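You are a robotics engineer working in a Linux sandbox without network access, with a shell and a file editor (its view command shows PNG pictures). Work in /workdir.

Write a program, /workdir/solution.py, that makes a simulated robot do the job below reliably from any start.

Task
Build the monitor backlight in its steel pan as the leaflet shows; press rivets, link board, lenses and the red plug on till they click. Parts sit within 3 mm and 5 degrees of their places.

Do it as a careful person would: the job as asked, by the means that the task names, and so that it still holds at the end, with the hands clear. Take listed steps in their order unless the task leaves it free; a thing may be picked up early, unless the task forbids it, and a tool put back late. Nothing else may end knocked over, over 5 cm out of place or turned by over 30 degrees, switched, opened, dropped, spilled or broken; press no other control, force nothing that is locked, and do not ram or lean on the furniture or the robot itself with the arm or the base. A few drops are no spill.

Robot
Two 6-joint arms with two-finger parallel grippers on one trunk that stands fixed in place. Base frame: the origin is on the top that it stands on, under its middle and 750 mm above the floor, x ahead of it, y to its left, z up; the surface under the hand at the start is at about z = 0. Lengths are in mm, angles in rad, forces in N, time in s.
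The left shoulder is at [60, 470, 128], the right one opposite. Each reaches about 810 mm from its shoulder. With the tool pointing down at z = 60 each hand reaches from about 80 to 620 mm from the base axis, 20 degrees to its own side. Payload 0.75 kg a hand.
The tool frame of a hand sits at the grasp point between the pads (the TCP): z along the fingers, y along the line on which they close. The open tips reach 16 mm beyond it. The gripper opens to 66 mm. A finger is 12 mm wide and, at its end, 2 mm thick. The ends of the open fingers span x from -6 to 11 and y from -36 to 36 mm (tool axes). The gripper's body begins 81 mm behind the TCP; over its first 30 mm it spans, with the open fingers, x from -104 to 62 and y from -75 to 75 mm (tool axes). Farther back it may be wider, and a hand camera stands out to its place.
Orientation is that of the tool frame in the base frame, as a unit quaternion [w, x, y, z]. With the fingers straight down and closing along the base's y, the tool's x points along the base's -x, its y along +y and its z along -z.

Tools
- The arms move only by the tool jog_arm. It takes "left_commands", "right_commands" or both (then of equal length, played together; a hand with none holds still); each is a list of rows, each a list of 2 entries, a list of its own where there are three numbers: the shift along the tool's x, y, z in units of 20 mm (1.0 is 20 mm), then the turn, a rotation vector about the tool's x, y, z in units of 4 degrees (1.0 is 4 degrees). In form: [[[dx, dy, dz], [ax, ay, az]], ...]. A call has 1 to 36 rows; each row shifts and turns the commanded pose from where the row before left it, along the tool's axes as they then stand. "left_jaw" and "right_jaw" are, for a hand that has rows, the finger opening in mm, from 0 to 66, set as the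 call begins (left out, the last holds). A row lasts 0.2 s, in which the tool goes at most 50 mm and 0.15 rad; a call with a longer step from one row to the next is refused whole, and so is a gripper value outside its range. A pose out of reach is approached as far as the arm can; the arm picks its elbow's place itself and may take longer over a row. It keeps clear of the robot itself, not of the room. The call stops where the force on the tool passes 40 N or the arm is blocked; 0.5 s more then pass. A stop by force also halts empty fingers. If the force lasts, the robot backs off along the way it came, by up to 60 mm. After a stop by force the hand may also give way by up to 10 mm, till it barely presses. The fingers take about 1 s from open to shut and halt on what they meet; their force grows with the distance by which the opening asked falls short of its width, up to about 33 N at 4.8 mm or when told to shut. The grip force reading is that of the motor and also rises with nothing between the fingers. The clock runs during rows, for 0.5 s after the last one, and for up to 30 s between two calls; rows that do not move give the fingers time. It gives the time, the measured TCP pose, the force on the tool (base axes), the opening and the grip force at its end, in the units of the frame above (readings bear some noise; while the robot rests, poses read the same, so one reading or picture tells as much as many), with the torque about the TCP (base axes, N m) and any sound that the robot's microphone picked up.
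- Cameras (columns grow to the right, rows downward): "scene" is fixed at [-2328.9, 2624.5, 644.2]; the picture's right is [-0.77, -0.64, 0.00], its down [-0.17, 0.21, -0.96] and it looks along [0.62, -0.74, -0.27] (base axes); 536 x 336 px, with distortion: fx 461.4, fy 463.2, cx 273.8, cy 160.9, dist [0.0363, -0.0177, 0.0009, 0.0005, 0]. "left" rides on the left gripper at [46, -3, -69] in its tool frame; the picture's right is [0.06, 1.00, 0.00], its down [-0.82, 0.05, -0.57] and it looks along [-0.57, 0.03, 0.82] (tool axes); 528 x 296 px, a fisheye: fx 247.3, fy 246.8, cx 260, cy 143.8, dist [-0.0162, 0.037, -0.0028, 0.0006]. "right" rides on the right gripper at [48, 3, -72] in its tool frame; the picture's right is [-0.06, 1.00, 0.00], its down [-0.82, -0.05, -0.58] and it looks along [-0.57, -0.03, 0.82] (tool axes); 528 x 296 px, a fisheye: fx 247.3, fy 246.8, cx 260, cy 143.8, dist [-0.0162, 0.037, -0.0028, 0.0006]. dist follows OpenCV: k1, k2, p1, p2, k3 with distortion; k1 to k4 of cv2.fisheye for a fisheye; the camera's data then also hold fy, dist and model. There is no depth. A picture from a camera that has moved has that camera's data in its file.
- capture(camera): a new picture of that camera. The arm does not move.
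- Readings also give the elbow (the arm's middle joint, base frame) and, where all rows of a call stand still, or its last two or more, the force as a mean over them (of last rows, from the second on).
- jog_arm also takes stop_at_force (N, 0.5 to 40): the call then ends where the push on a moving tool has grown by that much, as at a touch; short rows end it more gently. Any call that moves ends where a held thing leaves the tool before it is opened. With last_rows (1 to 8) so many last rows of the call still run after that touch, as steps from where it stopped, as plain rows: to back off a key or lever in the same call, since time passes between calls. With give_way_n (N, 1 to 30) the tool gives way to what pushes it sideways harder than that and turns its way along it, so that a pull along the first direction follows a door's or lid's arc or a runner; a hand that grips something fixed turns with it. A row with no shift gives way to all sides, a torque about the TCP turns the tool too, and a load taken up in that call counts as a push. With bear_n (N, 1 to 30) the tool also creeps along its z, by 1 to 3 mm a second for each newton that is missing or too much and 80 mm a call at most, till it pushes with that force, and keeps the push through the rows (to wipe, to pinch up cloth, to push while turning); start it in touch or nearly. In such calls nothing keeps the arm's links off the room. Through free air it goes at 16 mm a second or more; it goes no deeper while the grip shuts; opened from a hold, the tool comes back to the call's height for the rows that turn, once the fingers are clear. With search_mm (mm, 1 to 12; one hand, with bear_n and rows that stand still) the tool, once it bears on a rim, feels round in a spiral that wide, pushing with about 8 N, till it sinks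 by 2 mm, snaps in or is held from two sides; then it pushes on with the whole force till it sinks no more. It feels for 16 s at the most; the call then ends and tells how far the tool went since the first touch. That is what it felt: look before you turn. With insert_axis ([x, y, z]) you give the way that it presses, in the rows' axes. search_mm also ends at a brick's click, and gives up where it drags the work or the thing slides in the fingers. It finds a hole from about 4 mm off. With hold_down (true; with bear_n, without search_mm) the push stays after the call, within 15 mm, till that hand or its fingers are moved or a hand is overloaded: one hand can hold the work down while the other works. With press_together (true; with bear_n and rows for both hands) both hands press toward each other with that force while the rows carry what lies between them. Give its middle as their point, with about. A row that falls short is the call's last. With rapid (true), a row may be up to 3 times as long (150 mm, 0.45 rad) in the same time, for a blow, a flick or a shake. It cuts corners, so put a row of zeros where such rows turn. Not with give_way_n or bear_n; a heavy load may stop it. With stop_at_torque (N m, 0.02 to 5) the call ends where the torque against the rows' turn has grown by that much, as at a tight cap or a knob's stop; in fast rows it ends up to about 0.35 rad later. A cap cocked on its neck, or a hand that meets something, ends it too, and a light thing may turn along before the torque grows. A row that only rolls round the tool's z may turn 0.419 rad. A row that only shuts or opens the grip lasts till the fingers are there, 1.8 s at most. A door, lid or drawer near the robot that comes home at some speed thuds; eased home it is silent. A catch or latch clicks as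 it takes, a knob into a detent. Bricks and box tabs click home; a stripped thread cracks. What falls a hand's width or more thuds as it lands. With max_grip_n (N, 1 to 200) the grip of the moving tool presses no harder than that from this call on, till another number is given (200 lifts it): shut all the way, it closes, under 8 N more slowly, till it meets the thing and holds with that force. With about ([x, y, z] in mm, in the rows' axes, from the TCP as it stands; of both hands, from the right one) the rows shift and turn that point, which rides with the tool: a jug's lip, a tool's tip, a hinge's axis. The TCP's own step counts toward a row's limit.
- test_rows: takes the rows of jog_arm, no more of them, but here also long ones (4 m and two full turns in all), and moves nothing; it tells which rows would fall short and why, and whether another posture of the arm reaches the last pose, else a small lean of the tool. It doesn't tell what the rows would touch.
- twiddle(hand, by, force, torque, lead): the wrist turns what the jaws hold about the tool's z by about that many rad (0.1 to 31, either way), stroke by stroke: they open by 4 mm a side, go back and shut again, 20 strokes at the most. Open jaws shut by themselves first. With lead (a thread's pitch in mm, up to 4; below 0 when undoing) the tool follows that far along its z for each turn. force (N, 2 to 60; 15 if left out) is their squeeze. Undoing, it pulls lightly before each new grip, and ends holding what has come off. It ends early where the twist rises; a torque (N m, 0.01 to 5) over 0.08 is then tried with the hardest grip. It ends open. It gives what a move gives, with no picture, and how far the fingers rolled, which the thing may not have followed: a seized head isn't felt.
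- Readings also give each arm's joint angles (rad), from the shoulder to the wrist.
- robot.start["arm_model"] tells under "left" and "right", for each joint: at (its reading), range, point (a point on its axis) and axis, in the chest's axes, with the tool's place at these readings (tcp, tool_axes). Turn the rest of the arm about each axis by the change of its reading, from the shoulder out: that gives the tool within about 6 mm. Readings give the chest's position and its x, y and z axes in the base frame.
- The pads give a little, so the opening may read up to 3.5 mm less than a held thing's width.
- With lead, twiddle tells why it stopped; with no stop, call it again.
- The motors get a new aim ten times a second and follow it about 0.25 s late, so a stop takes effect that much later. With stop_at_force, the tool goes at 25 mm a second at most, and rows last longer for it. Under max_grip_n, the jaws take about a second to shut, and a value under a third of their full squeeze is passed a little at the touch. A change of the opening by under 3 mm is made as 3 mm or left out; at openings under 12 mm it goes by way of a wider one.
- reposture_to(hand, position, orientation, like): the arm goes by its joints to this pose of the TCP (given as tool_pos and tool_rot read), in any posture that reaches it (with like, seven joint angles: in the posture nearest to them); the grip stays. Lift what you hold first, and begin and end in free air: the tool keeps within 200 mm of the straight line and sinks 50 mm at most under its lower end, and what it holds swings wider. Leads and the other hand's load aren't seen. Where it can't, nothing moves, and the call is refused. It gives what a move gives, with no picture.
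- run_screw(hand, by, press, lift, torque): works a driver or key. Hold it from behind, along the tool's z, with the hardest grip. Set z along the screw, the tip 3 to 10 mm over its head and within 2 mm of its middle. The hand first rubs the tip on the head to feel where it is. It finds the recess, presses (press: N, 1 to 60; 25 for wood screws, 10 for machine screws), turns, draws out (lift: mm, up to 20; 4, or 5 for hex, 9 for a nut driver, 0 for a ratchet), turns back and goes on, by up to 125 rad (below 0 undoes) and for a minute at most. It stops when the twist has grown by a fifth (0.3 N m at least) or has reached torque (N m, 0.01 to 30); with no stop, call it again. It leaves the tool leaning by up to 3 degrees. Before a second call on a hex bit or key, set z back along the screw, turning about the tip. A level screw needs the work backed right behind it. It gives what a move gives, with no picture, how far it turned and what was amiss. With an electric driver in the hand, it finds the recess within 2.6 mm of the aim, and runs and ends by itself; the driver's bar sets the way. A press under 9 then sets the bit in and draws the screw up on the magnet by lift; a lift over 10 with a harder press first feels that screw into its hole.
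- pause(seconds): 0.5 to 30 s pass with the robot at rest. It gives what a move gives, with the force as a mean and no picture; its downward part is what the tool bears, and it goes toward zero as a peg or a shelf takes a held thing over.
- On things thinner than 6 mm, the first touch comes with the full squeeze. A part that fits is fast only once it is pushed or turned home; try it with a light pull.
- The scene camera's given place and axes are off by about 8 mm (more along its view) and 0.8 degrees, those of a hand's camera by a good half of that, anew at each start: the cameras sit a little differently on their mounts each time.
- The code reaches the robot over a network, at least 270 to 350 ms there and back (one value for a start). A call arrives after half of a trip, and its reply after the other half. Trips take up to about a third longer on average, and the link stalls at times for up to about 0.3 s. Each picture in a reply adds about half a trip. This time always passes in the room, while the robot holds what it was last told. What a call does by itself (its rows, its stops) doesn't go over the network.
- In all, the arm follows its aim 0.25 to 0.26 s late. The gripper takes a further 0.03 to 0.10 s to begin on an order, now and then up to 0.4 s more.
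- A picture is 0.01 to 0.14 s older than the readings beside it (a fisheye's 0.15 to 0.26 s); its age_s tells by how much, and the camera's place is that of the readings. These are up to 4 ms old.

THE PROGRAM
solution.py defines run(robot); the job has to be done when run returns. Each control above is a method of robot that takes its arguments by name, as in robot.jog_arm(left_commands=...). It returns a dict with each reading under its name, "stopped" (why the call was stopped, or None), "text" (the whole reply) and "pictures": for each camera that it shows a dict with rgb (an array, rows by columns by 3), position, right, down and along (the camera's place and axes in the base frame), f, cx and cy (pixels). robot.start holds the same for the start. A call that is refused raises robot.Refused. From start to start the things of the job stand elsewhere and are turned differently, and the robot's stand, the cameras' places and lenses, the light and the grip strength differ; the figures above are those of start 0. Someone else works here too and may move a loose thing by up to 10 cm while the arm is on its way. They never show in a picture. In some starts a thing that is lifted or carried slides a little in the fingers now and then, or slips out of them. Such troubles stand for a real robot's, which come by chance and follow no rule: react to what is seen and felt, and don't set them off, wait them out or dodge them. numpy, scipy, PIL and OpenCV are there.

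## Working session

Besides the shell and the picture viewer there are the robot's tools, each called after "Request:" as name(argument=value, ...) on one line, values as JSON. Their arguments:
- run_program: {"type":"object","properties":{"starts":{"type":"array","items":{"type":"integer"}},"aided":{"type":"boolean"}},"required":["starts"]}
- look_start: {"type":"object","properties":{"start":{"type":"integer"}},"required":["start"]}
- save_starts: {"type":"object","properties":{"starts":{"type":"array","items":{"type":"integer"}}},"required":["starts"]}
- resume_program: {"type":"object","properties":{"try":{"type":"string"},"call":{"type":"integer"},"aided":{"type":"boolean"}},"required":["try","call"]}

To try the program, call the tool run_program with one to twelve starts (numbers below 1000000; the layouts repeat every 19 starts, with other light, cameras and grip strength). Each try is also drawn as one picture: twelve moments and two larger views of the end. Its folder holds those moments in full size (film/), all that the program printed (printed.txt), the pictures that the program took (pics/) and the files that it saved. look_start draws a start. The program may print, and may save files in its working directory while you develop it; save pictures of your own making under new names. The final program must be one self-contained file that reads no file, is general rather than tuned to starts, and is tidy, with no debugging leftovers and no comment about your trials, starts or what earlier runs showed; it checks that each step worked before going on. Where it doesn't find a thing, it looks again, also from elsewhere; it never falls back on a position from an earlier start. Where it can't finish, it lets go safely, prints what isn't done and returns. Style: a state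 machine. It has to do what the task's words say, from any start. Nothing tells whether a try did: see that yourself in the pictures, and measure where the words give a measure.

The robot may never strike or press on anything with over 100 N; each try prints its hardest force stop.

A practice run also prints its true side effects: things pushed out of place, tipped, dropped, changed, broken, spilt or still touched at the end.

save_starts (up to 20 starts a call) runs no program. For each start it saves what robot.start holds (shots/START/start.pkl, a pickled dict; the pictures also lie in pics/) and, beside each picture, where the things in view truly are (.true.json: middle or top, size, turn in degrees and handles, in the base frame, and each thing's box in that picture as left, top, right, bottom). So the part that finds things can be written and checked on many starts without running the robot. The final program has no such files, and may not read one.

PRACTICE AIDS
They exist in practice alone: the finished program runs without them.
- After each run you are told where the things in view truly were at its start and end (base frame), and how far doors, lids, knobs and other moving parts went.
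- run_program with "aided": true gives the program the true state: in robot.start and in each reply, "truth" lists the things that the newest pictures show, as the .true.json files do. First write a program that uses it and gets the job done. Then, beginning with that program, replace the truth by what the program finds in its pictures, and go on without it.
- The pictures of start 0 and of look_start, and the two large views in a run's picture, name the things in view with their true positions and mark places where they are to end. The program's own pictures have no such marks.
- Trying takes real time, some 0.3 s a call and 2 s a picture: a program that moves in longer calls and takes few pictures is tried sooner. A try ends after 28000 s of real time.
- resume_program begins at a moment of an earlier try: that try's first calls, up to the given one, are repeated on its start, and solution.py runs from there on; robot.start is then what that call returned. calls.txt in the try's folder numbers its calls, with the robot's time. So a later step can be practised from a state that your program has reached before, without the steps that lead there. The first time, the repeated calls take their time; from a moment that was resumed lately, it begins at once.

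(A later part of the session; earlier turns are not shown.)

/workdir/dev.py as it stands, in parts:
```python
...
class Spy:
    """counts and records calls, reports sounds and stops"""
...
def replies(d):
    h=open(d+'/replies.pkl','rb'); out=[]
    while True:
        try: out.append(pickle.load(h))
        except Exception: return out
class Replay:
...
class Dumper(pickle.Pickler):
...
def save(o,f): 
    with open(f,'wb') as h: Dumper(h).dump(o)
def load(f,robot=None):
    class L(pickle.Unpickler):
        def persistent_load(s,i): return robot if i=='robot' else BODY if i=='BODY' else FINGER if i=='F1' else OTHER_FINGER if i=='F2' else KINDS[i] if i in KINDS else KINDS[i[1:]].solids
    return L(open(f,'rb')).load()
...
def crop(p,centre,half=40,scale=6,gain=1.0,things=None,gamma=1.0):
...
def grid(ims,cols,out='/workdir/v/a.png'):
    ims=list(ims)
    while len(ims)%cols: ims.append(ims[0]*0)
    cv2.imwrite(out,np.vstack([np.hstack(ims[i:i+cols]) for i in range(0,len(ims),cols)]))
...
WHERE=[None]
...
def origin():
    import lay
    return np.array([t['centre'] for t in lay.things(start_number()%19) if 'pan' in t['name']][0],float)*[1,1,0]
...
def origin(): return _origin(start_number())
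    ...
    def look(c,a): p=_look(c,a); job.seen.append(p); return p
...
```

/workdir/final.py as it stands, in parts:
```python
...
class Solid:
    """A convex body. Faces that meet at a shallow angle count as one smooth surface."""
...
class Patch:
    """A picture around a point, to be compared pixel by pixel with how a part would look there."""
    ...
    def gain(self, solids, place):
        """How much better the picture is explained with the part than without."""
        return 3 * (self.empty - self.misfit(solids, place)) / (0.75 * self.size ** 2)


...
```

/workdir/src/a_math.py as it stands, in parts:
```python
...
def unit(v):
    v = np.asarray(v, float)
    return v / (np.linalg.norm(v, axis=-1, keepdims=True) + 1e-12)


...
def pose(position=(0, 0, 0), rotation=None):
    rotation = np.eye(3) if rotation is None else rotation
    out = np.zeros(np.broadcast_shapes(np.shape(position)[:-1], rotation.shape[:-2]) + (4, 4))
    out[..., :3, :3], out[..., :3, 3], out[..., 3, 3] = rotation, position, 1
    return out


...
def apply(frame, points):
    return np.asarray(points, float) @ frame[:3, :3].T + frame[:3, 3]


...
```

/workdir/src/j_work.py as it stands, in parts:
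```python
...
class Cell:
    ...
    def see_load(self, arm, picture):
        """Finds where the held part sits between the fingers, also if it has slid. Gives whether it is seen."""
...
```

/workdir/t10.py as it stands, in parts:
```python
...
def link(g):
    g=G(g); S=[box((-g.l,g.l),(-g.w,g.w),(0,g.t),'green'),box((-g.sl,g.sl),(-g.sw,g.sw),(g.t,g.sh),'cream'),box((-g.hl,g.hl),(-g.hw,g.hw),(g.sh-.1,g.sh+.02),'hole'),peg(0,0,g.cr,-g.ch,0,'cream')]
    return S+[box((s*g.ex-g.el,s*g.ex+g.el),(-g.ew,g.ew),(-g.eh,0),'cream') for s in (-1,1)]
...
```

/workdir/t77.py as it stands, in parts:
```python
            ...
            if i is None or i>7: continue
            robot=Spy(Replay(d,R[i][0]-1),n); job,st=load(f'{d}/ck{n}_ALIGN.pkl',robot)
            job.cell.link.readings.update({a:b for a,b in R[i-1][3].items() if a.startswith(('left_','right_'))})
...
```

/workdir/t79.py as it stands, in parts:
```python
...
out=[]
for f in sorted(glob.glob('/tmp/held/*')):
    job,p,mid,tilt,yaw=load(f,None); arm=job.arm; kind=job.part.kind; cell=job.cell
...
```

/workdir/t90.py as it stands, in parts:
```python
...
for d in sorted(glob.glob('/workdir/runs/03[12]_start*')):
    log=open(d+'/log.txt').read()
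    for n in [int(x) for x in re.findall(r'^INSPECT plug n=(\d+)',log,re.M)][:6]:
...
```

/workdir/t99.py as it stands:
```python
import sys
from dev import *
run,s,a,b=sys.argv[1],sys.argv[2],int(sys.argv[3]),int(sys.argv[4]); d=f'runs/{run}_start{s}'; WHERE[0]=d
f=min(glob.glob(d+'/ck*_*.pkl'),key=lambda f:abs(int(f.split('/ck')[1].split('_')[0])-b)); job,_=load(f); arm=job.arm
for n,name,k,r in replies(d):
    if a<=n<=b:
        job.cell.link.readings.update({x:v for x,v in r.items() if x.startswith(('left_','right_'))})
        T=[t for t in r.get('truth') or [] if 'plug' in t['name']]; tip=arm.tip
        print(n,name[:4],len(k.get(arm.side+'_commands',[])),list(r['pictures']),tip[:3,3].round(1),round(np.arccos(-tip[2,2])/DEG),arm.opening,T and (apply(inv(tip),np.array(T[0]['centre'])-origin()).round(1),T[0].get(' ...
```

```bash
cd /workdir && python3 - <<'EOF'
from dev import *
for n,name,k,r in replies('runs/033_start133'):
    if n in (232,363): print([t for t in r['truth'] if 'plug' in t['name']])
import re
for d in sorted(glob.glob('runs/0[23]*_start*')):
    if os.path.exists(d+'/log.txt'):
        c=len(re.findall(r'^ALIGN plug',open(d+'/log.txt').read(),re.M))
        if c: print(d[5:],c,end='; ')
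EOF
python3 t99.py 033 136 426 441
```

```text
[{'name': 'red power plug', 'centre': [379.0, 87.0, 47.0], 'size': [12.0, 18.0, 20.0], 'yaw': -89.0, 'tilt': 26, 'foot_top_z': [36.0, 58.0]}]
[{'name': 'red power plug', 'centre': [378.0, 87.0, 38.0], 'size': [12.0, 18.0, 20.0], 'yaw': -91.0, 'tilt': 1, 'foot_top_z': [28.0, 48.0]}]
028_start39 1; 028_start42 1; 029_start57 1; 029_start62 1; 029_start65 1; 029_start66 1; 029_start68 1; 029_start75 3; 030_start86 4; 030_start89 1; 031_start100 2; 031_start101 1; 031_start102 1; 031_start103 1; 031_start106 2; 031_start107 1; 031_start95 4; 031_start96 1; 031_start97 1; 031_start98 1; 031_start99 1; 032_start108 1; 032_start109 4; 032_start110 1; 032_start111 1; 032_start112 4; 032_start113 1; 032_start114 2; 032_start119 2; 032_start122 2; 032_start123 1; 032_start124 1; 032_start126 14; 033_start131 2; 033_start133 6; 033_start135 1; 033_start136 1; 033_start144 6; 033_start145 9; 426 jog_ 1 [] [ 0.3 90.2 47.4] 42 16.8 (array([-3. , -0.3,  4.5]), 3, -90.0)
427 jog_ 1 [] [ 0.4 90.2 46.9] 42 16.8 (array([-3.4, -0.4,  4.9]), 3, -90.0)
428 jog_ 1 [] [ 0.3 90.3 44. ] 42 16.8 (array([-3.5, -0.2,  4.9]), 3, -90.0)
429 jog_ 2 [] [ 0.4 90.2 44. ] 42 16.8 (array([-3.4, -0.4,  5. ]), 3, -90.0)
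430 jog_ 3 [] [ 0.2 90.  44.1] 42 30.8 (array([-2.6, -0.2,  5.9]), 1, -90.0)
431 jog_ 5 [] [-0.4 81.2 55.8] 42 30.8 (array([-4. ,  0.3, 20.4]), 1, -90.0)
432 jog_ 16 [] [ -3.1 358.9 116.9] 1 30.8 (array([-142.2, -224.4,   77.6]), 10, -92.0)
433 repo 0 [] [-12.9 351.1 127.1] 0 30.8 (array([-144.7, -214.1,   87.5]), 10, -92.0)
434 jog_ 0 [] [-12.5 350.8 128.5] 0 30.8 (array([-143.6, -214.1,   89.5]), 10, -92.0)
435 capt 0 ['right'] [-12.5 350.8 128.5] 0 30.8 (array([-143.6, -214.1,   89.5]), 10, -92.0)
436 jog_ 0 [] [-12.1 350.4 129.2] 0 30.8 (array([-143. , -214.1,   90.4]), 10, -92.0)
437 repo 0 [] [-12.  350.3 129.4] 0 30.8 (array([-142.9, -214. ,   90.6]), 10, -92.0)
438 jog_ 12 [] [ -8.6  65.1 113.3] 10 66.0 (array([ 6.6, 22.3, 75.7]), 10, -92.0)
439 capt 0 ['left'] [ -8.6  65.1 113.3] 10 66.0 (array([ 6.6, 22.3, 75.7]), 10, -92.0)
440 jog_ 11 [] [ -9.8 345.9 133.8] 1 66.0 (array([-140.1, -210.2,   95.2]), 10, -92.0)
441 repo 0 [] [-10.3 346.5 133.1] 1 66.0 (array([-140.9, -210.5,   94.4]), 10, -92.0)
```

```bash
cd /workdir && cat > t100.py <<'EOF'
import re,io,contextlib
from dev import *
os.makedirs('/tmp/held',exist_ok=True)
for d in sorted(glob.glob('/workdir/runs/03[1-9]_start*')):
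    log=open(d+'/log.txt').read(); WHERE[0]=d
    first=True
    for m in re.finditer(r'^(ALIGN|GRASP) plug n=(\d+)',log,re.M):
        if m[1]=='GRASP': first=True; continue
        n=int(m[2]); f=f'/tmp/held/{d.split("/")[-1][:3]}_{d.split("start")[1]}_{n}_{int(first)}.pkl'; first=False
        if os.path.exists(f) or not re.match(r'[^\n]*\n(    [^\n]*\n)*?    held',log[m.end():]): continue
        R=replies(d); cap=next(e[0] for e in R if e[0]>n and e[1]=='capture')
        robot=Spy(Replay(d,cap-1),cap-1); job,st=load(f'{d}/ck{n}_ALIGN.pkl',robot)
        for e in R:
            if n<e[0]<cap: job.cell.link.readings.update({x:v for x,v in e[3].items() if x.startswith(('left_','right_'))})
        with contextlib.redirect_stdout(io.StringIO()): p=job.cell.look(job.arm)
        T=[t for t in robot.truth if 'plug' in t['name']]
        if not T: continue
        save((job,p,np.array(T[0]['centre'])-origin(),T[0].get('tilt',0),T[0]['yaw']),f)
EOF
python3 t100.py; ls /tmp/held | wc -l
cat > t101.py <<'EOF'
from dev import *
import io,contextlib
ims=[]
for f in sorted(glob.glob('/tmp/held/*_1.pkl')):
    job,p,c,tilt,yaw=load(f); arm=job.arm; pri=arm.tip@arm.hold
    with contextlib.redirect_stdout(io.StringIO()): job.cell.see_load(arm,p)
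    est=arm.tip@arm.hold; sg=lambda P:round(np.arctan2(P[1,2],P[2,2])/DEG)
    ray=unit(apply(pri,PLUG.core)-p.frame[:3,3])
    print(f[10:-6],arm.side[0],'view',round(np.arctan2(ray[1],-ray[2])/DEG),'truth',tilt,'prior',sg(pri),(c-apply(pri,PLUG.middle)).round(1),'est',sg(est),(c-apply(est,PLUG.middle)).round(1))
    im=crop(p,apply(pri,PLUG.core),(36,40),2.5,gamma=.8); cv2.putText(im,f[14:-6]+f' {tilt}',(2,12),0,.45,(0,255,255)); ims.append(im)
grid(ims,10)
EOF
python3 t101.py
```

```text
240
031_100_965 r view 79 truth 1 prior 0 [-1.  -1.2 -2.9] est -4 [-1.  -2.1 -2. ]
031_101_574 l view 78 truth 2 prior -1 [-0.3 -0.4 -0.3] est -4 [-0.1 -1.3  0.1]
031_102_563 r view 88 truth 1 prior 0 [-0.1  0.5  0. ] est -1 [0.1 0.1 0.5]
031_103_755 l view 14 truth 1 prior -1 [ 0.1  0.2 -1. ] est 5 [ 0.8  0.8 -0.5]
031_106_518 r view 13 truth 3 prior -1 [-0.8  0.8  1.2] est 5 [-1.2  0.9  0.7]
031_106_602 r view 87 truth 1 prior 0 [-0.  -0.  -0.2] est -2 [ 0.2 -0.8  0.6]
031_107_764 l view 21 truth 5 prior -1 [ 0.3  0.2 -1. ] est 5 [-0.2  0.3 -1.9]
031_95_749 l view -6 truth 6 prior 0 [-1.1 -0.5 -1.3] est 0 [-0.7 -0.8 -1.5]
031_96_624 l view 13 truth 0 prior 0 [-0.4  0.4 -1.2] est 5 [-0.1  0.1  2.4]
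031_97_604 l view 15 truth 2 prior 0 [-1.1  0.3 -1.4] est 2 [-0.5  0.7 -1.7]
031_98_526 r view 86 truth 1 prior 0 [-0.3 -0.2 -0.6] est -3 [-0.3 -0.6  0.2]
031_99_580 l view 14 truth 2 prior 0 [-0.5  0.4 -0.8] est 2 [ 0.1  0.5 -0.1]
032_108_495 l view 15 truth 1 prior 0 [-0.4  1.1 -0.9] est 2 [-0.2  0.8 -0.5]
032_109_617 r view 88 truth 1 prior 0 [-0.1  0.8 -1. ] est -1 [ 0.  -2.3  0.2]
032_110_570 r view 88 truth 1 prior 0 [-0.6 -0.2 -0.4] est -9 [-0.6 -2.2 -0.3]
032_111_534 r view 14 truth 3 prior 0 [-0.7 -0.2 -0.6] est 1 [-0.4  0.4  0.7]
032_112_735 l view 15 truth 5 prior 0 [-0.3  0.1  1.1] est 5 [-0.4 -0.2  1.2]
032_112_959 l view -25 truth 3 prior 0 [-0.1 -0.2 -1.8] est -2 [ 0.1 -0.5 -1.5]
032_113_627 l view -57 truth 7 prior 0 [-0.4 -0.5 -3.3] est -4 [-0.5  0.1 -0.6]
032_114_795 l view -2 truth 32 prior 0 [-0.7 -0.4  4.6] est 3 [-0.4  2.5  4.1]
032_114_831 l view -8 truth 101 prior -1 [-1.3  3.8  4.7] est -2 [-2.   4.4  4.9]
032_119_542 r view 77 truth 1 prior 0 [-0.4 -0.4  0.3] est -3 [-0.4 -1.5  0.5]
032_119_579 l view -28 truth 5 prior 0 [-1.   0.3 -0.4] est 1 [-0.9  0.9 -0. ]
032_122_496 l view 11 truth 3 prior -1 [-0.3  1.5  0.5] est 1 [-0.3  0.2 -0.6]
032_122_571 l view 21 truth 2 prior 0 [-0.6 -0.4  0.5] est -1 [-0.8 -0.   0.4]
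032_123_501 l view 11 truth 1 prior -1 [-1.2  0.5 -0.4] est 4 [-0.8  1.  -0.4]
032_124_654 l view 15 truth 1 prior -1 [-0.3  0.6 -1. ] est 7 [-0.8  2.  -1.1]
032_126_1023 l view -1 truth 0 prior 0 [-0.9  0.9 -0.4] est 0 [-1.1  0.9 -0.6]
032_126_1286 l view 2 truth 3 prior 0 [-0.6 -0.1  0.1] est 1 [-0.3 -0.2 -0.4]
032_126_648 l view 67 truth 10 prior 1 [-0.5  1.4 -0.9] est 6 [ 0.1  0.8 -1. ]
032_126_731 l view 57 truth 6 prior 0 [-0.9 -0.8  0.2] est 3 [-0.4  0.   0.5]
033_131_231 l view 13 truth 1 prior -1 [-0.4 -0.3 -1.3] est 10 [-0.2  1.5 -2. ]
033_131_387 l view 13 truth 1 prior -1 [-0.3 -0.5  0.1] est 2 [-0.5  0.2  0.2]
033_133_226 r view 14 truth 26 prior 0 [-0.2 -1.  -4.3] est -2 [-1.   2.4 -3.8]
033_133_345 l view -15 truth 4 prior 0 [-0.2  1.  -1.6] est 1 [-0.8  0.8  1.9]
033_135_228 l view 12 truth 1 prior -1 [-0.1 -0.3 -0.4] est 3 [0.2 0.1 0.1]
033_136_406 l view 15 truth 2 prior 0 [-0.1 -0.2 -1.8] est 5 [ 0.2  0.5 -2. ]
033_144_204 r view -9 truth 23 prior 0 [-0.2 -1.4 -6.3] est -8 [ 0.4 -1.8 -6.2]
033_144_591 r view 47 truth 7 prior 0 [-0.2 -0.8 -1.6] est 4 [-0.1  0.1  0.3]
033_145_240 l view 13 truth 3 prior 0 [ 0.3 -0.5 -3.2] est 2 [-0.2  1.  -2.2]
033_145_327 l view 13 truth 104 prior -1 [-0.4  4.2  3.8] est -4 [0.1 3.8 3.6]
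033_145_461 l view -87 truth 2 prior 0 [-0.7  0.2 -1.2] est 4 [-0.8  1.4 -0.5]
lens_57_463 l view -73 truth 8 prior 0 [0.3 2.  1.9] est 9 [-0.3  1.3  1.5]
lens_57_490 r view 38 truth 4 prior 0 [-0.4  2.1  3.2] est 4 [-0.9  0.2  2.3]
lens_57_515 r view -5 truth 10 prior 0 [0.  0.1 4.5] est -1 [-0.6 -0.5  3.8]
lens_57_607 r view 22 truth 3 prior 0 [0.1 1.  2.4] est 0 [-0.2  0.4  2.1]
lens_57_640 r view -4 truth 53 prior 0 [-1.6  1.5  1.3] est -2 [-1.1  1.   1. ]
lens_57_720 r view 35 truth 42 prior 0 [-1.9 -0.6  2.5] est -7 [-3.7 -1.2  2.5]
lens_57_746 r view 40 truth 5 prior 0 [-0.9 -0.8  3.9] est 0 [-1.1 -0.9  3.3]
lens_62_271 r view 33 truth 2 prior 0 [1.  0.8 3.3] est 1 [-0.1 -0.8  2.2]
lens_62_296 r view 9 truth 6 prior 0 [-0.2  0.2  3.2] est 1 [-0.8 -0.5  3.3]
lens_62_327 l view -22 truth 4 prior 0 [0.1 0.1 1.9] est 0 [-0.2  0.2  1.6]
lens_62_355 r view 23 truth 6 prior 0 [0.4 0.7 4. ] est 1 [-0.4  0.   3.5]
lens_62_386 l view -32 truth 3 prior 0 [ 0.4 -0.7  3.1] est -2 [ 0.1 -0.   3.2]
lens_62_414 r view 24 truth 6 prior 0 [0.2 0.7 3.7] est 1 [-0.  -0.6  3.3]
lens_62_443 r view 34 truth 2 prior 0 [-0.1 -0.2  2.6] est -1 [ 0.2 -0.2  2.9]
lens_62_510 r view 25 truth 3 prior 0 [-0.  -0.3  1.7] est -1 [ 0.1 -0.6  2.4]
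lens_65_209 l view -31 truth 1 prior 0 [-1.1  0.5  2.7] est 0 [-1.1  1.1  2.4]
lens_65_279 r view 45 truth 1 prior 0 [-0.1  0.2  2.4] est -2 [-0.5  0.2  2.1]
lens_65_305 r view 37 truth 5 prior 0 [-0.2 -0.2  2.8] est 0 [-0.2 -0.6  2.4]
lens_65_331 r view 27 truth 8 prior 0 [-0.2  0.9  2.4] est -2 [-0.2 -0.2  2.2]
lens_65_362 l view -55 truth 88 prior 0 [ 1.1 -0.9  1.6] est 1 [ 0.2 -1.3  0.8]
lens_65_460 l view -12 truth 3 prior 0 [ 0.  -1.8  5. ] est 3 [-0.7 -0.   4.9]
lens_65_511 r view 6 truth 41 prior 0 [ 0.8 -1.1  2. ] est 4 [ 0.4 -0.7  1.2]
lens_65_539 r view 17 truth 33 prior 0 [ 0.8 -1.7  2.9] est -3 [-0.3 -0.4  2.9]
lens_65_583 r view 54 truth 6 prior 0 [ 0.5 -0.1  2. ] est 1 [0.3 0.2 1.2]
lens_66_269 r view 50 truth 11 prior 0 [0.4 0.3 2.5] est 3 [ 0.1 -0.1  1.8]
lens_66_294 r view 2 truth 7 prior 0 [-1.6 -1.1  3.6] est 0 [-0.  -0.8  2.5]
lens_66_321 r view 41 truth 7 prior 0 [-0.6 -0.4  2.3] est 3 [-0.7 -0.2  2.4]
lens_66_351 r view 35 truth 9 prior 0 [-0.1 -0.7  2.2] est 3 [ 0.  -0.3  2.2]
lens_66_399 r view 39 truth 1 prior 0 [0.1 0.1 2.7] est 0 [-1.1 -0.4  1.5]
lens_66_428 r view 24 truth 12 prior 0 [-0.7 -0.1  4.4] est 3 [-0.8 -0.3  4.1]
lens_66_503 r view -70 truth 1 prior 0 [-1.  -0.3  2.3] est 3 [-0.9 -0.2  1.7]
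lens_68_419 r view -11 truth 9 prior 0 [-0.3 -1.1  4.8] est -4 [-0.8 -0.   4.1]
lens_68_463 r view 39 truth 7 prior 0 [0.2 0.5 2.8] est 4 [-0.1 -0.2  2.7]
lens_68_511 l view -24 truth 6 prior 0 [-0.  -0.   2.4] est -1 [-0.1  0.1  2.4]
lens_68_539 r view 37 truth 7 prior 0 [-0.9 -0.6  2.7] est 2 [-0.7 -0.6  2.8]
lens_68_564 r view 28 truth 11 prior 0 [-0.2  0.4  3. ] est 2 [ 0.2 -0.2  3.1]
lens_68_615 l view -42 truth 5 prior 0 [-0.1  0.7  5.1] est 2 [-0.8  1.2  3.5]
lens_68_657 r view 26 truth 9 prior 0 [-0.2  0.6  2. ] est 1 [0.  0.6 1.9]
lens_68_697 r view 36 truth 8 prior 0 [ 0.1  0.8 -1.6] est 2 [-0.1  1.5 -1.1]
lens_75_335 l view -24 truth 7 prior 0 [ 0.3 -0.   3.4] est 1 [0.2 0.3 3.4]
lens_75_363 r view 48 truth 0 prior 0 [-0.4 -0.6  2.1] est 0 [0.  0.1 2.7]
lens_75_388 r view -10 truth 5 prior 0 [-0.7  0.1  2.5] est -4 [-0.4 -0.   2.8]
lens_75_415 l view -27 truth 5 prior 0 [0.1 0.7 2. ] est 0 [0.5 0.6 2.1]
lens_75_443 r view 0 truth 52 prior 0 [-2.1  0.1  2.5] est -2 [-1.2 -0.   2. ]
lens_75_498 r view -9 truth 5 prior 0 [-0.7  0.6  2.4] est -1 [-1.   0.9  2.6]
lens_75_523 r view 26 truth 4 prior 0 [-0.6 -0.4  2.9] est 0 [-0.4 -0.2  3. ]
lens_86_364 l view -38 truth 2 prior 0 [-0.5 -0.   2.1] est -1 [-1.  -0.2  2.2]
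lens_86_394 r view 46 truth 1 prior 0 [-0.5  0.2  1.3] est 1 [-0.7  0.5  1.6]
lens_86_427 l view -22 truth 7 prior 0 [-0.1 -0.3  1.1] est 0 [-0.  -0.7  1.2]
lens_86_468 r view 44 truth 2 prior 0 [0.4 1.  2.4] est -5 [0.1 0.5 1.3]
lens_86_497 r view 35 truth 3 prior 0 [-0.8 -0.2  1.1] est 2 [-0.6 -0.2  1.1]
lens_86_525 r view 32 truth 7 prior 0 [-0.5  1.   1.3] est 3 [0.  0.9 2. ]
lens_86_565 r view 42 truth 1 prior 0 [0.6 1.  1.1] est 5 [0.8 0.8 1.5]
lens_89_299 r view 52 truth 3 prior 0 [-0.   0.7  1.7] est -4 [0.  0.6 1.6]
lens_89_327 r view 48 truth 6 prior 0 [-0.1  0.5  2.6] est 0 [-0.1  0.2  2.6]
lens_89_373 r view 44 truth 1 prior 0 [-0.3  0.   1.4] est -5 [-0.4  0.5  1.5]
lens_89_404 r view 37 truth 5 prior 0 [0.3 0.5 2.7] est 0 [-0.2 -0.4  1.6]
lens_89_453 r view 33 truth 1 prior 0 [-0.5 -0.1  2. ] est 1 [-0.5 -0.1  2.1]
lens_89_488 l view -39 truth 3 prior 0 [-0.4  0.1  0.8] est 1 [-0.5  1.3  3.2]
lens_90_279 r view 56 truth 2 prior 0 [-1.2  0.6  1.6] est 2 [-1.3  0.3  0.9]
lens_90_318 r view 45 truth 2 prior 0 [-0.1  0.1  1.7] est 3 [-0.   0.   1.8]
lens_90_346 r view 42 truth 2 prior 0 [0.2 1.  1.6] est -6 [-0.1  0.3  1.1]
lens_90_384 r view 37 truth 2 prior 0 [0.  0.1 1.1] est 7 [0.5 0.3 2. ]
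lens_90_431 l view -39 truth 2 prior 0 [-1.4  0.8  0.2] est 3 [-1.6  0.5 -0.2]
lens_90_488 r view -2 truth 3 prior 0 [ 0.2 -0.2  1.1] est -1 [ 0.9 -0.1  1.2]
link_57_416 r view 1 truth 5 prior 0 [-1.   1.2 -0.6] est -5 [-0.8  0.9 -1.1]
link_62_245 r view 47 truth 1 prior 0 [ 0.1 -0.4 -1.5] est -1 [-0.1 -1.1 -1.4]
link_65_182 r view 2 truth 4 prior 0 [-0.4  1.2 -3.6] est -3 [-0.5  0.2 -1.4]
link_66_223 r view 10 truth 1 prior 0 [-0.5 -1.  -1.7] est 0 [-0.8  0.1 -1.3]
link_68_394 r view 49 truth 0 prior 0 [-1.4 -1.2 -3. ] est 1 [-1.1 -0.8 -3. ]
link_75_304 r view 10 truth 0 prior 0 [ 0.2 -0.7 -0.9] est 0 [ 0.2 -0.5 -0.8]
link_86_332 r view 68 truth 2 prior -1 [-0.3 -0.3 -2.9] est -1 [-0.6 -0.6 -2.4]
link_89_272 r view 3 truth 0 prior -1 [ 0.5 -0.4 -3.1] est 0 [ 0.5  0.1 -2. ]
link_90_251 r view 69 truth 6 prior 0 [-0.7 -0.6 -2.1] est -5 [-0.6 -0.7 -1.3]
plug_57_842 r view 12 truth 18 prior 0 [-1.  -2.3 -1.9] est 14 [-0.8  1.5 -0.4]
plug_62_541 r view 77 truth 1 prior 0 [-0.4 -1.4 -0.6] est -8 [-0.6 -1.5 -0.6]
plug_65_614 l view 17 truth 1 prior 0 [-0.8 -0.3 -0.2] est 2 [-0.9 -0.1 -1. ]
plug_66_545 l view 16 truth 1 prior -1 [-0.1 -1.  -0.5] est 2 [-0.  -0.6 -1. ]
plug_68_800 r view 79 truth 1 prior 0 [-0.2  0.3  1. ] est -3 [-0.4 -1.2  0.3]
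plug_75_573 l view 14 truth 14 prior -1 [-0.2 -1.4  0.3] est 12 [-0.4  0.1  0.5]
plug_75_674 l view -56 truth 2 prior 0 [0.3 1.8 0.4] est 2 [-0.1  2.5  1.5]
plug_86_604 l view 15 truth 1 prior 0 [-0.  -0.2 -0.8] est 4 [-0.2  1.1 -1.2]
plug_89_531 l view 12 truth 1 prior 0 [-0.3  1.3  0.4] est 2 [-0.5  0.9  0.1]
rivet_57_125 r view 21 truth 2 prior 0 [ 0.2  0.2 -0. ] est -3 [-0.1  0.1 -1.3]
rivet_57_194 r view 0 truth 16 prior 0 [ 1.   0.8 -1.6] est -1 [-0.5  0.9  2.4]
rivet_57_250 r view -2 truth 10 prior 0 [ 0.6  0.2 -0.5] est 0 [ 0.1  0.3 -0.3]
rivet_57_310 r view -76 truth 2 prior 0 [-1.5  1.  -0.9] est 0 [-2.   1.4 -2.1]
rivet_57_376 r view -9 truth 2 prior 0 [-0.9  0.9 -0. ] est -2 [-0.7  0.9  1. ]
rivet_60_148 r view -75 truth 1 prior 0 [-0.5  1.  -2.5] est 2 [-0.5  1.1 -2.2]
rivet_62_146 r view 69 truth 1 prior 0 [ 1.  -1.  -1.8] est -3 [ 1.  -1.3 -2.1]
rivet_62_209 r view -11 truth 3 prior 0 [ 1.  -0.2 -1. ] est -4 [ 0.1 -0.8  0.8]
rivet_64_130 l view 15 truth 2 prior 0 [-2.2  0.  -3.3] est -1 [-2.5  0.3 -1.5]
rivet_65_117 r view -8 truth 5 prior 0 [-2.   1.2 -0.4] est -6 [-1.3  0.6  0.9]
rivet_65_157 r view -74 truth 2 prior 0 [-0.8  0.5 -1.6] est 1 [-1.7  0.7 -2.2]
rivet_66_127 r view -72 truth 1 prior 0 [-0.9  0.5 -3.4] est 0 [-1.   1.  -1.9]
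rivet_66_183 r view -70 truth 1 prior 0 [-0.8  0.2 -1.3] est 1 [-1.6  1.1 -1.4]
rivet_68_186 r view 69 truth 1 prior 0 [ 1.  -0.8 -1.3] est 0 [ 0.6 -0.6 -0.1]
rivet_68_264 r view 69 truth 2 prior 0 [-0.3 -0.1 -1.7] est 4 [-0.2  0.7 -0.7]
rivet_68_296 r view 74 truth 1 prior 0 [ 1.  -0.4 -1.7] est 3 [ 1.2 -0.1 -1.2]
rivet_68_354 r view -11 truth 3 prior 0 [-0.2  0.4 -0.5] est 0 [-0.3  0.3  1. ]
rivet_71_168 r view 70 truth 0 prior 0 [ 0.1  0.4 -2.3] est -4 [ 0.3  0.1 -1.8]
rivet_71_206 r view -71 truth 1 prior 0 [-1.1  0.5 -3.4] est 4 [-1.3  0.8 -3.3]
rivet_71_264 r view 24 truth 6 prior 0 [-0.5 -0.6 -0.1] est -1 [-0.8 -1.  -1.1]
rivet_71_344 l view -45 truth 6 prior 0 [ 0.2 -0.2  1.8] est 8 [-0.9  1.8 -0.5]
rivet_71_382 l view -36 truth 2 prior 0 [-0.1  0.8 -1. ] est 2 [-0.2  0.6 -0.9]
rivet_71_465 r view -2 truth 2 prior 0 [-0.7  0.2 -0.6] est 1 [-0.3 -0.3 -0.6]
rivet_72_121 r view -68 truth 0 prior 0 [-0.9 -0.  -3.3] est 1 [-0.9  0.5 -2.1]
rivet_72_174 r view -72 truth 1 prior 0 [-2.8  1.2 -1.5] est 2 [-1.9  0.6 -2. ]
rivet_72_251 r view -71 truth 179 prior 0 [-1.7  0.6  3.7] est 3 [-2.5  1.3  4.1]
rivet_72_331 l view -34 truth 179 prior 0 [-0.7  1.3  6.1] est 1 [-1.5  1.9  5. ]
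rivet_72_365 l view -34 truth 177 prior 0 [-0.5 -0.5  6.6] est 0 [-0.9  0.7  5.5]
rivet_72_399 r view 15 truth 178 prior 0 [-1.2  0.8  4.6] est 0 [-0.7  0.5  3.8]
rivet_72_442 l view -2 truth 16 prior 0 [-1.4  0.4 -4.5] est 0 [-0.2  0.1 -5.4]
rivet_72_535 r view -75 truth 1 prior 0 [-0.3  0.7 -2.2] est 3 [-0.1  0.7 -3. ]
rivet_72_573 r view -5 truth 1 prior 0 [-0.6  0.9 -1.6] est -3 [-0.1  1.   0.1]
rivet_73_120 r view 70 truth 0 prior 0 [ 0.6 -0.1 -1. ] est -1 [ 1.3 -0.2 -1.7]
rivet_73_215 r view 26 truth 23 prior 0 [-0.3 -0.9 -1.5] est 1 [-0.8 -1.6 -1.3]
rivet_73_346 r view -6 truth 2 prior 0 [-0.1 -0.1 -1.9] est -5 [ 0.2 -0.5 -0.1]
rivet_73_502 r view 72 truth 0 prior 0 [ 0.8 -1.2 -1.9] est 0 [ 1.4 -1.4 -2.2]
rivet_73_567 r view -67 truth 1 prior 0 [-1.4  0.2 -2.8] est 0 [-1.6  0.8 -1.9]
rivet_73_619 r view -6 truth 1 prior 0 [-0.7  0.1 -1.6] est -3 [ 0.  -0.  -0.9]
rivet_73_672 r view -8 truth 2 prior 0 [-1.7  1.7 -1.4] est -4 [-0.4  0.8  0. ]
rivet_74_147 r view -5 truth 177 prior 0 [-0.3 -0.6  4.2] est -2 [ 0.1 -0.7  3.6]
rivet_74_222 r view -17 truth 179 prior 0 [-0.4 -0.4  4.3] est 1 [-0.4 -0.2  3.5]
rivet_74_255 r view -16 truth 179 prior 0 [-0.1 -0.4  6.5] est 1 [-0.2 -0.4  5. ]
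rivet_74_288 r view -16 truth 179 prior 0 [-0.3 -0.1  5.1] est 2 [-0.5 -0.2  4.2]
rivet_74_337 r view -15 truth 179 prior 0 [0.1 0.6 7.4] est 3 [-0.4  0.9  5.8]
rivet_74_373 r view -16 truth 179 prior 0 [-0.  -0.1  4.5] est 1 [-0.5  0.3  3.9]
rivet_74_439 r view 11 truth 179 prior 0 [-0.2 -0.1  6.2] est -1 [-0.2  0.1  5. ]
rivet_74_471 r view 11 truth 179 prior 0 [-0.2 -0.5  4.4] est -1 [-0.  -0.3  3.8]
rivet_74_529 r view 11 truth 179 prior 1 [-0.2 -0.3  4.6] est 0 [-0.3 -0.1  3.7]
rivet_74_593 r view -15 truth 179 prior 0 [-1.2 -0.6  4.6] est 1 [-0.9 -0.2  3.9]
rivet_74_651 r view -17 truth 178 prior 0 [-0.2 -0.5  6.6] est 1 [-0.4  0.2  4.7]
rivet_74_684 r view 11 truth 179 prior 0 [-0.7 -0.1  5.4] est 0 [-0.3  0.4  4.2]
rivet_74_713 r view 11 truth 179 prior 0 [-0.6 -0.3  6.8] est 0 [ 0.  -0.4  5. ]
rivet_74_791 r view -16 truth 178 prior 0 [-0.3 -0.2  4.4] est 0 [-0.2  0.1  3.8]
rivet_75_163 r view 73 truth 1 prior 0 [ 0.8 -0.7 -2.6] est -2 [ 1.  -0.8 -2.5]
rivet_75_248 r view -1 truth 1 prior 0 [-0.1  0.3 -1. ] est 1 [0.3 0.2 0.3]
rivet_86_250 r view 75 truth 2 prior -1 [ 0.3  0.2 -2.4] est -5 [ 0.9 -0.6 -2.5]
rivet_86_279 r view -74 truth 1 prior 0 [-0.4  0.4 -1.8] est 3 [-0.6  0.7 -1.9]
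rivet_89_151 r view -63 truth 1 prior 0 [ 0.2 -0.1 -2.6] est 0 [ 0.1  0.2 -1.7]
rivet_89_222 l view -7 truth 2 prior 0 [ 0.1  0.2 -2.5] est -2 [-0.1 -0.4 -1.4]
rivet_90_152 r view 76 truth 1 prior 0 [-0.5  0.2 -2.7] est -5 [ 0.1 -0.1 -2.7]
rivet_90_221 r view 75 truth 1 prior 0 [ 0.4 -0.4 -2.3] est -3 [ 0.5 -0.4 -2. ]
```

View /workdir/v/a.png

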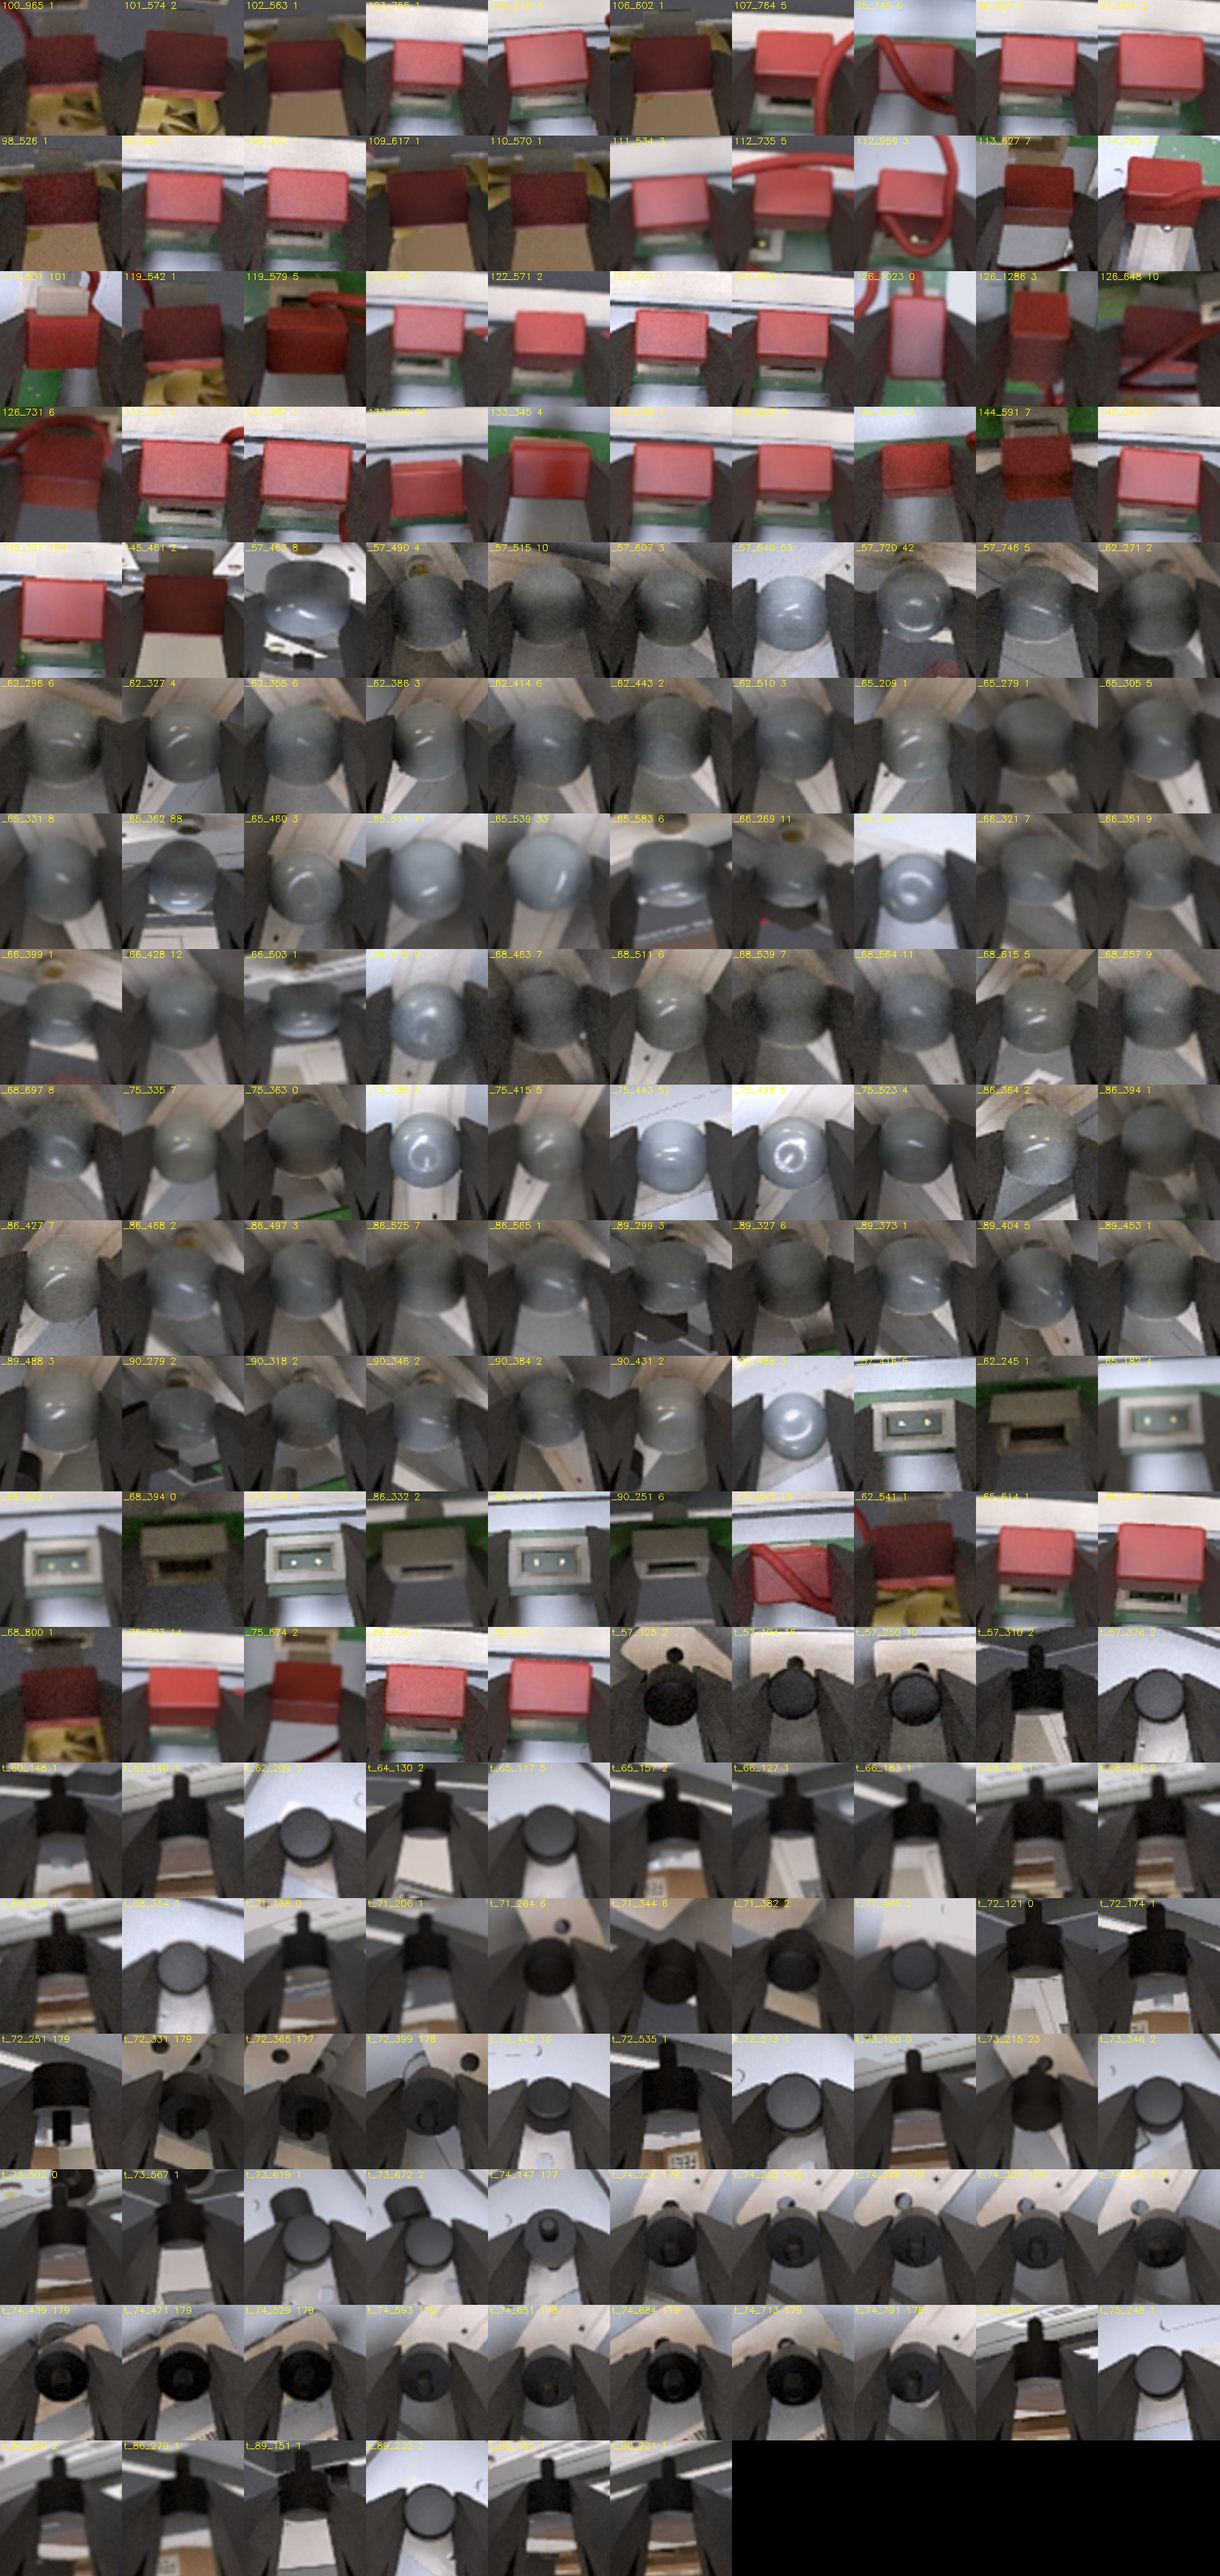

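```bash
cd /workdir && mkdir -p /tmp/heldp && mv /tmp/held/03[123]_*.pkl /tmp/heldp/ && sed -i 's#/tmp/held#/tmp/heldp#g' t100.py && grep -h "grip" runs/032_start126/log.txt | tail -9 | tr '\n' ' '; cat > t102.py <<'EOF'
from dev import *
def shape(hx,hy,h,n=6.8): return [box((-hx,hx),(-hy,hy),(0,h),"red"),box((-6.1,6.1),(-2.1,2.1),(-n,0),"cream")]
C=[]
for n in '031_96_602 031_97_549 031_99_563 031_100_943 031_101_558 031_103_733 032_123_483 032_124_630 031_106_458 032_126_500 032_108_473 032_110_550 032_113_578 032_112_46'.split():
    job,pics,ok=load(f'/tmp/plug/{n}.pkl'); C.append((job.part.place,pics,job.cell.things(job.part)))
H=[]
for f in sorted(glob.glob('/tmp/heldp/*_1.pkl')):
    job,p,c,tilt,yaw=load(f)
    if tilt<=2: H.append((job.arm.tip@job.arm.hold,p,job.cell.things(),job.arm.tip@pose((0,0,-1.5))))
print(len(H))
for dims in [(8.9,5.5,12.7),(8.9,5.75,12.7),(8.9,6,12.7),(8.9,5.75,13),(8.9,6,13),(8.9,6,13.3),(9.05,6,13),(8.75,5.75,12.7)]:
    S=shape(*dims); a=[];b=[]
    for place,pics,things in C:
        fit=Fit(pics,[(S,place)],things,pose(apply(place,PLUG.middle)),(1.5,1.5,.7,.05,.05,.1),((1,3),(1,2)),2.5,300); a.append((fit.support,np.sum(fit.weight*fit.miss**2)/np.sum(fit.weight)))
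    for place,p,things,pivot in H:
        fit=Fit([p],[(S,place)],things,pivot,(0.6,0.4,0.45,0.01,.05,0.02),((2,4),(1,3),(1,2)),2.0); e=fit.motion@place
        ray=unit(apply(place,PLUG.core)-p.frame[:3,3]); b.append((abs(ray[2])>.7,fit.support,np.sum(fit.weight*fit.miss**2)/np.sum(fit.weight),np.arctan2(e[1,2],e[2,2])/DEG*np.sign(ray[1])))
    b=np.array(b); top=b[:,0]>0
    print(dims,np.mean(a,0).round(3).tolist(),'top',b[top,1:].mean(0).round(3).tolist(),b[top,3].std().round(1),'side',b[~top,1:].mean(0).round(3).tolist(),b[~top,3].std().round(1))
EOF
python3 t102.py
```

```text
    grip 15.7 16.8     grip 16.8 17.8     grip 0.0 17.8     grip 0.0 17.8     grip 18.5 19.5     grip 16.8 17.8     grip 16.8 17.8     grip 10.8 11.0     grip 10.8 11.0 22
(8.9, 5.5, 12.7) [0.904, 0.045] top [0.779, 0.042, 4.225] 3.9 side [0.772, 0.058, -4.829] 3.7
(8.9, 5.75, 12.7) [0.878, 0.052] top [0.785, 0.047, 5.806] 4.3 side [0.737, 0.056, -5.312] 4.1
(8.9, 6, 12.7) [0.842, 0.057] top [0.692, 0.06, 5.574] 3.6 side [0.739, 0.061, -4.874] 4.1
(8.9, 5.75, 13) [0.818, 0.064] top [0.763, 0.049, 5.39] 4.1 side [0.671, 0.054, -7.984] 3.8
(8.9, 6, 13) [0.789, 0.068] top [0.658, 0.058, 4.833] 3.3 side [0.677, 0.06, -8.262] 4.5
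(8.9, 6, 13.3) [0.705, 0.074] top [0.619, 0.057, 4.379] 3.2 side [0.649, 0.06, -6.657] 4.9
(9.05, 6, 13) [0.746, 0.077] top [0.64, 0.06, 4.889] 3.2 side [0.645, 0.063, -8.819] 3.7
(8.75, 5.75, 12.7) [0.899, 0.051] top [0.768, 0.05, 5.808] 4.3 side [0.748, 0.068, -4.581] 3.8
```

```bash
cd /workdir && cat > t102.py <<'EOF'
from dev import *
def shape(hx,hy,h,r,m,n=6.8):
    if m==0: P=[(x*hx,y*hy,h/2+z*h/2) for x in (-1,1) for y in (-1,1) for z in (-1,1)]
    else:
        t=np.linspace(0,np.pi/2,m+1)
        P=[(x*hx,y*(hy-r+r*np.cos(a)),h/2+z*(h/2-r+r*np.sin(a))) for x in (-1,1) for y in (-1,1) for z in (-1,1) for a in t]
    return [Solid(P,"red"),box((-6.1,6.1),(-2.1,2.1),(-n,0),"cream")]
C=[]
for n in '031_96_602 031_97_549 031_99_563 031_100_943 031_101_558 031_103_733 032_123_483 032_124_630 031_106_458 032_126_500 032_108_473 032_110_550 032_113_578 032_112_46'.split():
    job,pics,ok=load(f'/tmp/plug/{n}.pkl'); C.append((job.part.place,pics,job.cell.things(job.part)))
H=[]
for f in sorted(glob.glob('/tmp/heldp/*_1.pkl')):
    job,p,c,tilt,yaw=load(f)
    if tilt<=2: H.append((job.arm.tip@job.arm.hold,p,job.cell.things(),job.arm.tip@pose((0,0,-1.5))))
if __name__=='__main__':
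 for dims in eval(sys.argv[1]):
    S=shape(*dims); a=[];b=[]
    for place,pics,things in C:
        fit=Fit(pics,[(S,place)],things,pose(apply(place,PLUG.middle)),(1.5,1.5,.7,.05,.05,.1),((1,3),(1,2)),2.5,300); e=fit.motion@place
        a.append((fit.support,np.sum(fit.weight*fit.miss**2)/np.sum(fit.weight),np.mean([Patch(p,apply(e,PLUG.core),PLUG.reach+7,things,True).gain(S,e) for p in pics])))
    for place,p,things,pivot in H:
        fit=Fit([p],[(S,place)],things,pivot,(0.6,0.4,0.45,0.01,.05,0.02),((2,4),(1,3),(1,2)),2.0); e=fit.motion@place
        ray=unit(apply(place,PLUG.core)-p.frame[:3,3]); b.append((abs(ray[2])>.7,fit.support,np.sum(fit.weight*fit.miss**2)/np.sum(fit.weight),np.arctan2(e[1,2],e[2,2])/DEG*np.sign(ray[1]),Patch(p,apply(place,PLUG.core),PLUG.reach+9,things,True).gain(S,e)))
    b=np.array(b); top=b[:,0]>0
    print(dims,np.mean(a,0).round(3).tolist(),'top',b[top,1:].mean(0).round(3).tolist(),b[top,3].std().round(1),'side',b[~top,1:].mean(0).round(3).tolist(),b[~top,3].std().round(1))
EOF
python3 t102.py "[(8.9,5.5,12.7,0,0),(8.9,5.9,13,1,1),(8.9,5.9,13,.7,1),(8.9,5.9,13,1.2,3),(8.9,5.9,13,1.6,3),(8.9,5.9,13.3,1.2,3),(8.9,5.7,12.8,1.2,3)]"
python3 - <<'EOF'
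from t102 import *
ims=[]
for i in (3,4,5,0,2,7,12,20):
    place,p,things,pivot=H[i]; ims.append(crop(p,apply(place,PLUG.core),(34,36),6,gamma=.8))
grid(ims,4)
EOF
```

```text
(8.9, 5.5, 12.7, 0, 0) [0.904, 0.045, 1.925] top [0.779, 0.042, 4.225, 0.28] 3.9 side [0.772, 0.058, -4.829, 0.997] 3.7
(8.9, 5.9, 13, 1, 1) [0.853, 0.059, 1.861] top [0.826, 0.042, -2.258, 0.401] 2.1 side [0.757, 0.063, -1.635, 0.978] 3.2
(8.9, 5.9, 13, 0.7, 1) [0.872, 0.058, 1.903] top [0.863, 0.031, -0.031, 0.382] 1.8 side [0.846, 0.043, -2.455, 0.978] 3.6
(8.9, 5.9, 13, 1.2, 3) [0.835, 0.06, 1.9] top [0.752, 0.037, -3.143, 0.267] 6.2 side [0.676, 0.066, -3.573, 0.989] 3.4
(8.9, 5.9, 13, 1.6, 3) [0.835, 0.068, 1.858] top [0.727, 0.046, 0.032, 0.303] 4.0 side [0.661, 0.066, -2.139, 1.001] 3.9
(8.9, 5.9, 13.3, 1.2, 3) [0.789, 0.068, 1.911] top [0.733, 0.042, -1.914, 0.3] 6.0 side [0.681, 0.065, -4.3, 0.917] 3.8
(8.9, 5.7, 12.8, 1.2, 3) [0.86, 0.065, 1.875] top [0.733, 0.043, 0.081, 0.296] 6.7 side [0.697, 0.077, -3.311, 1.015] 2.8
```

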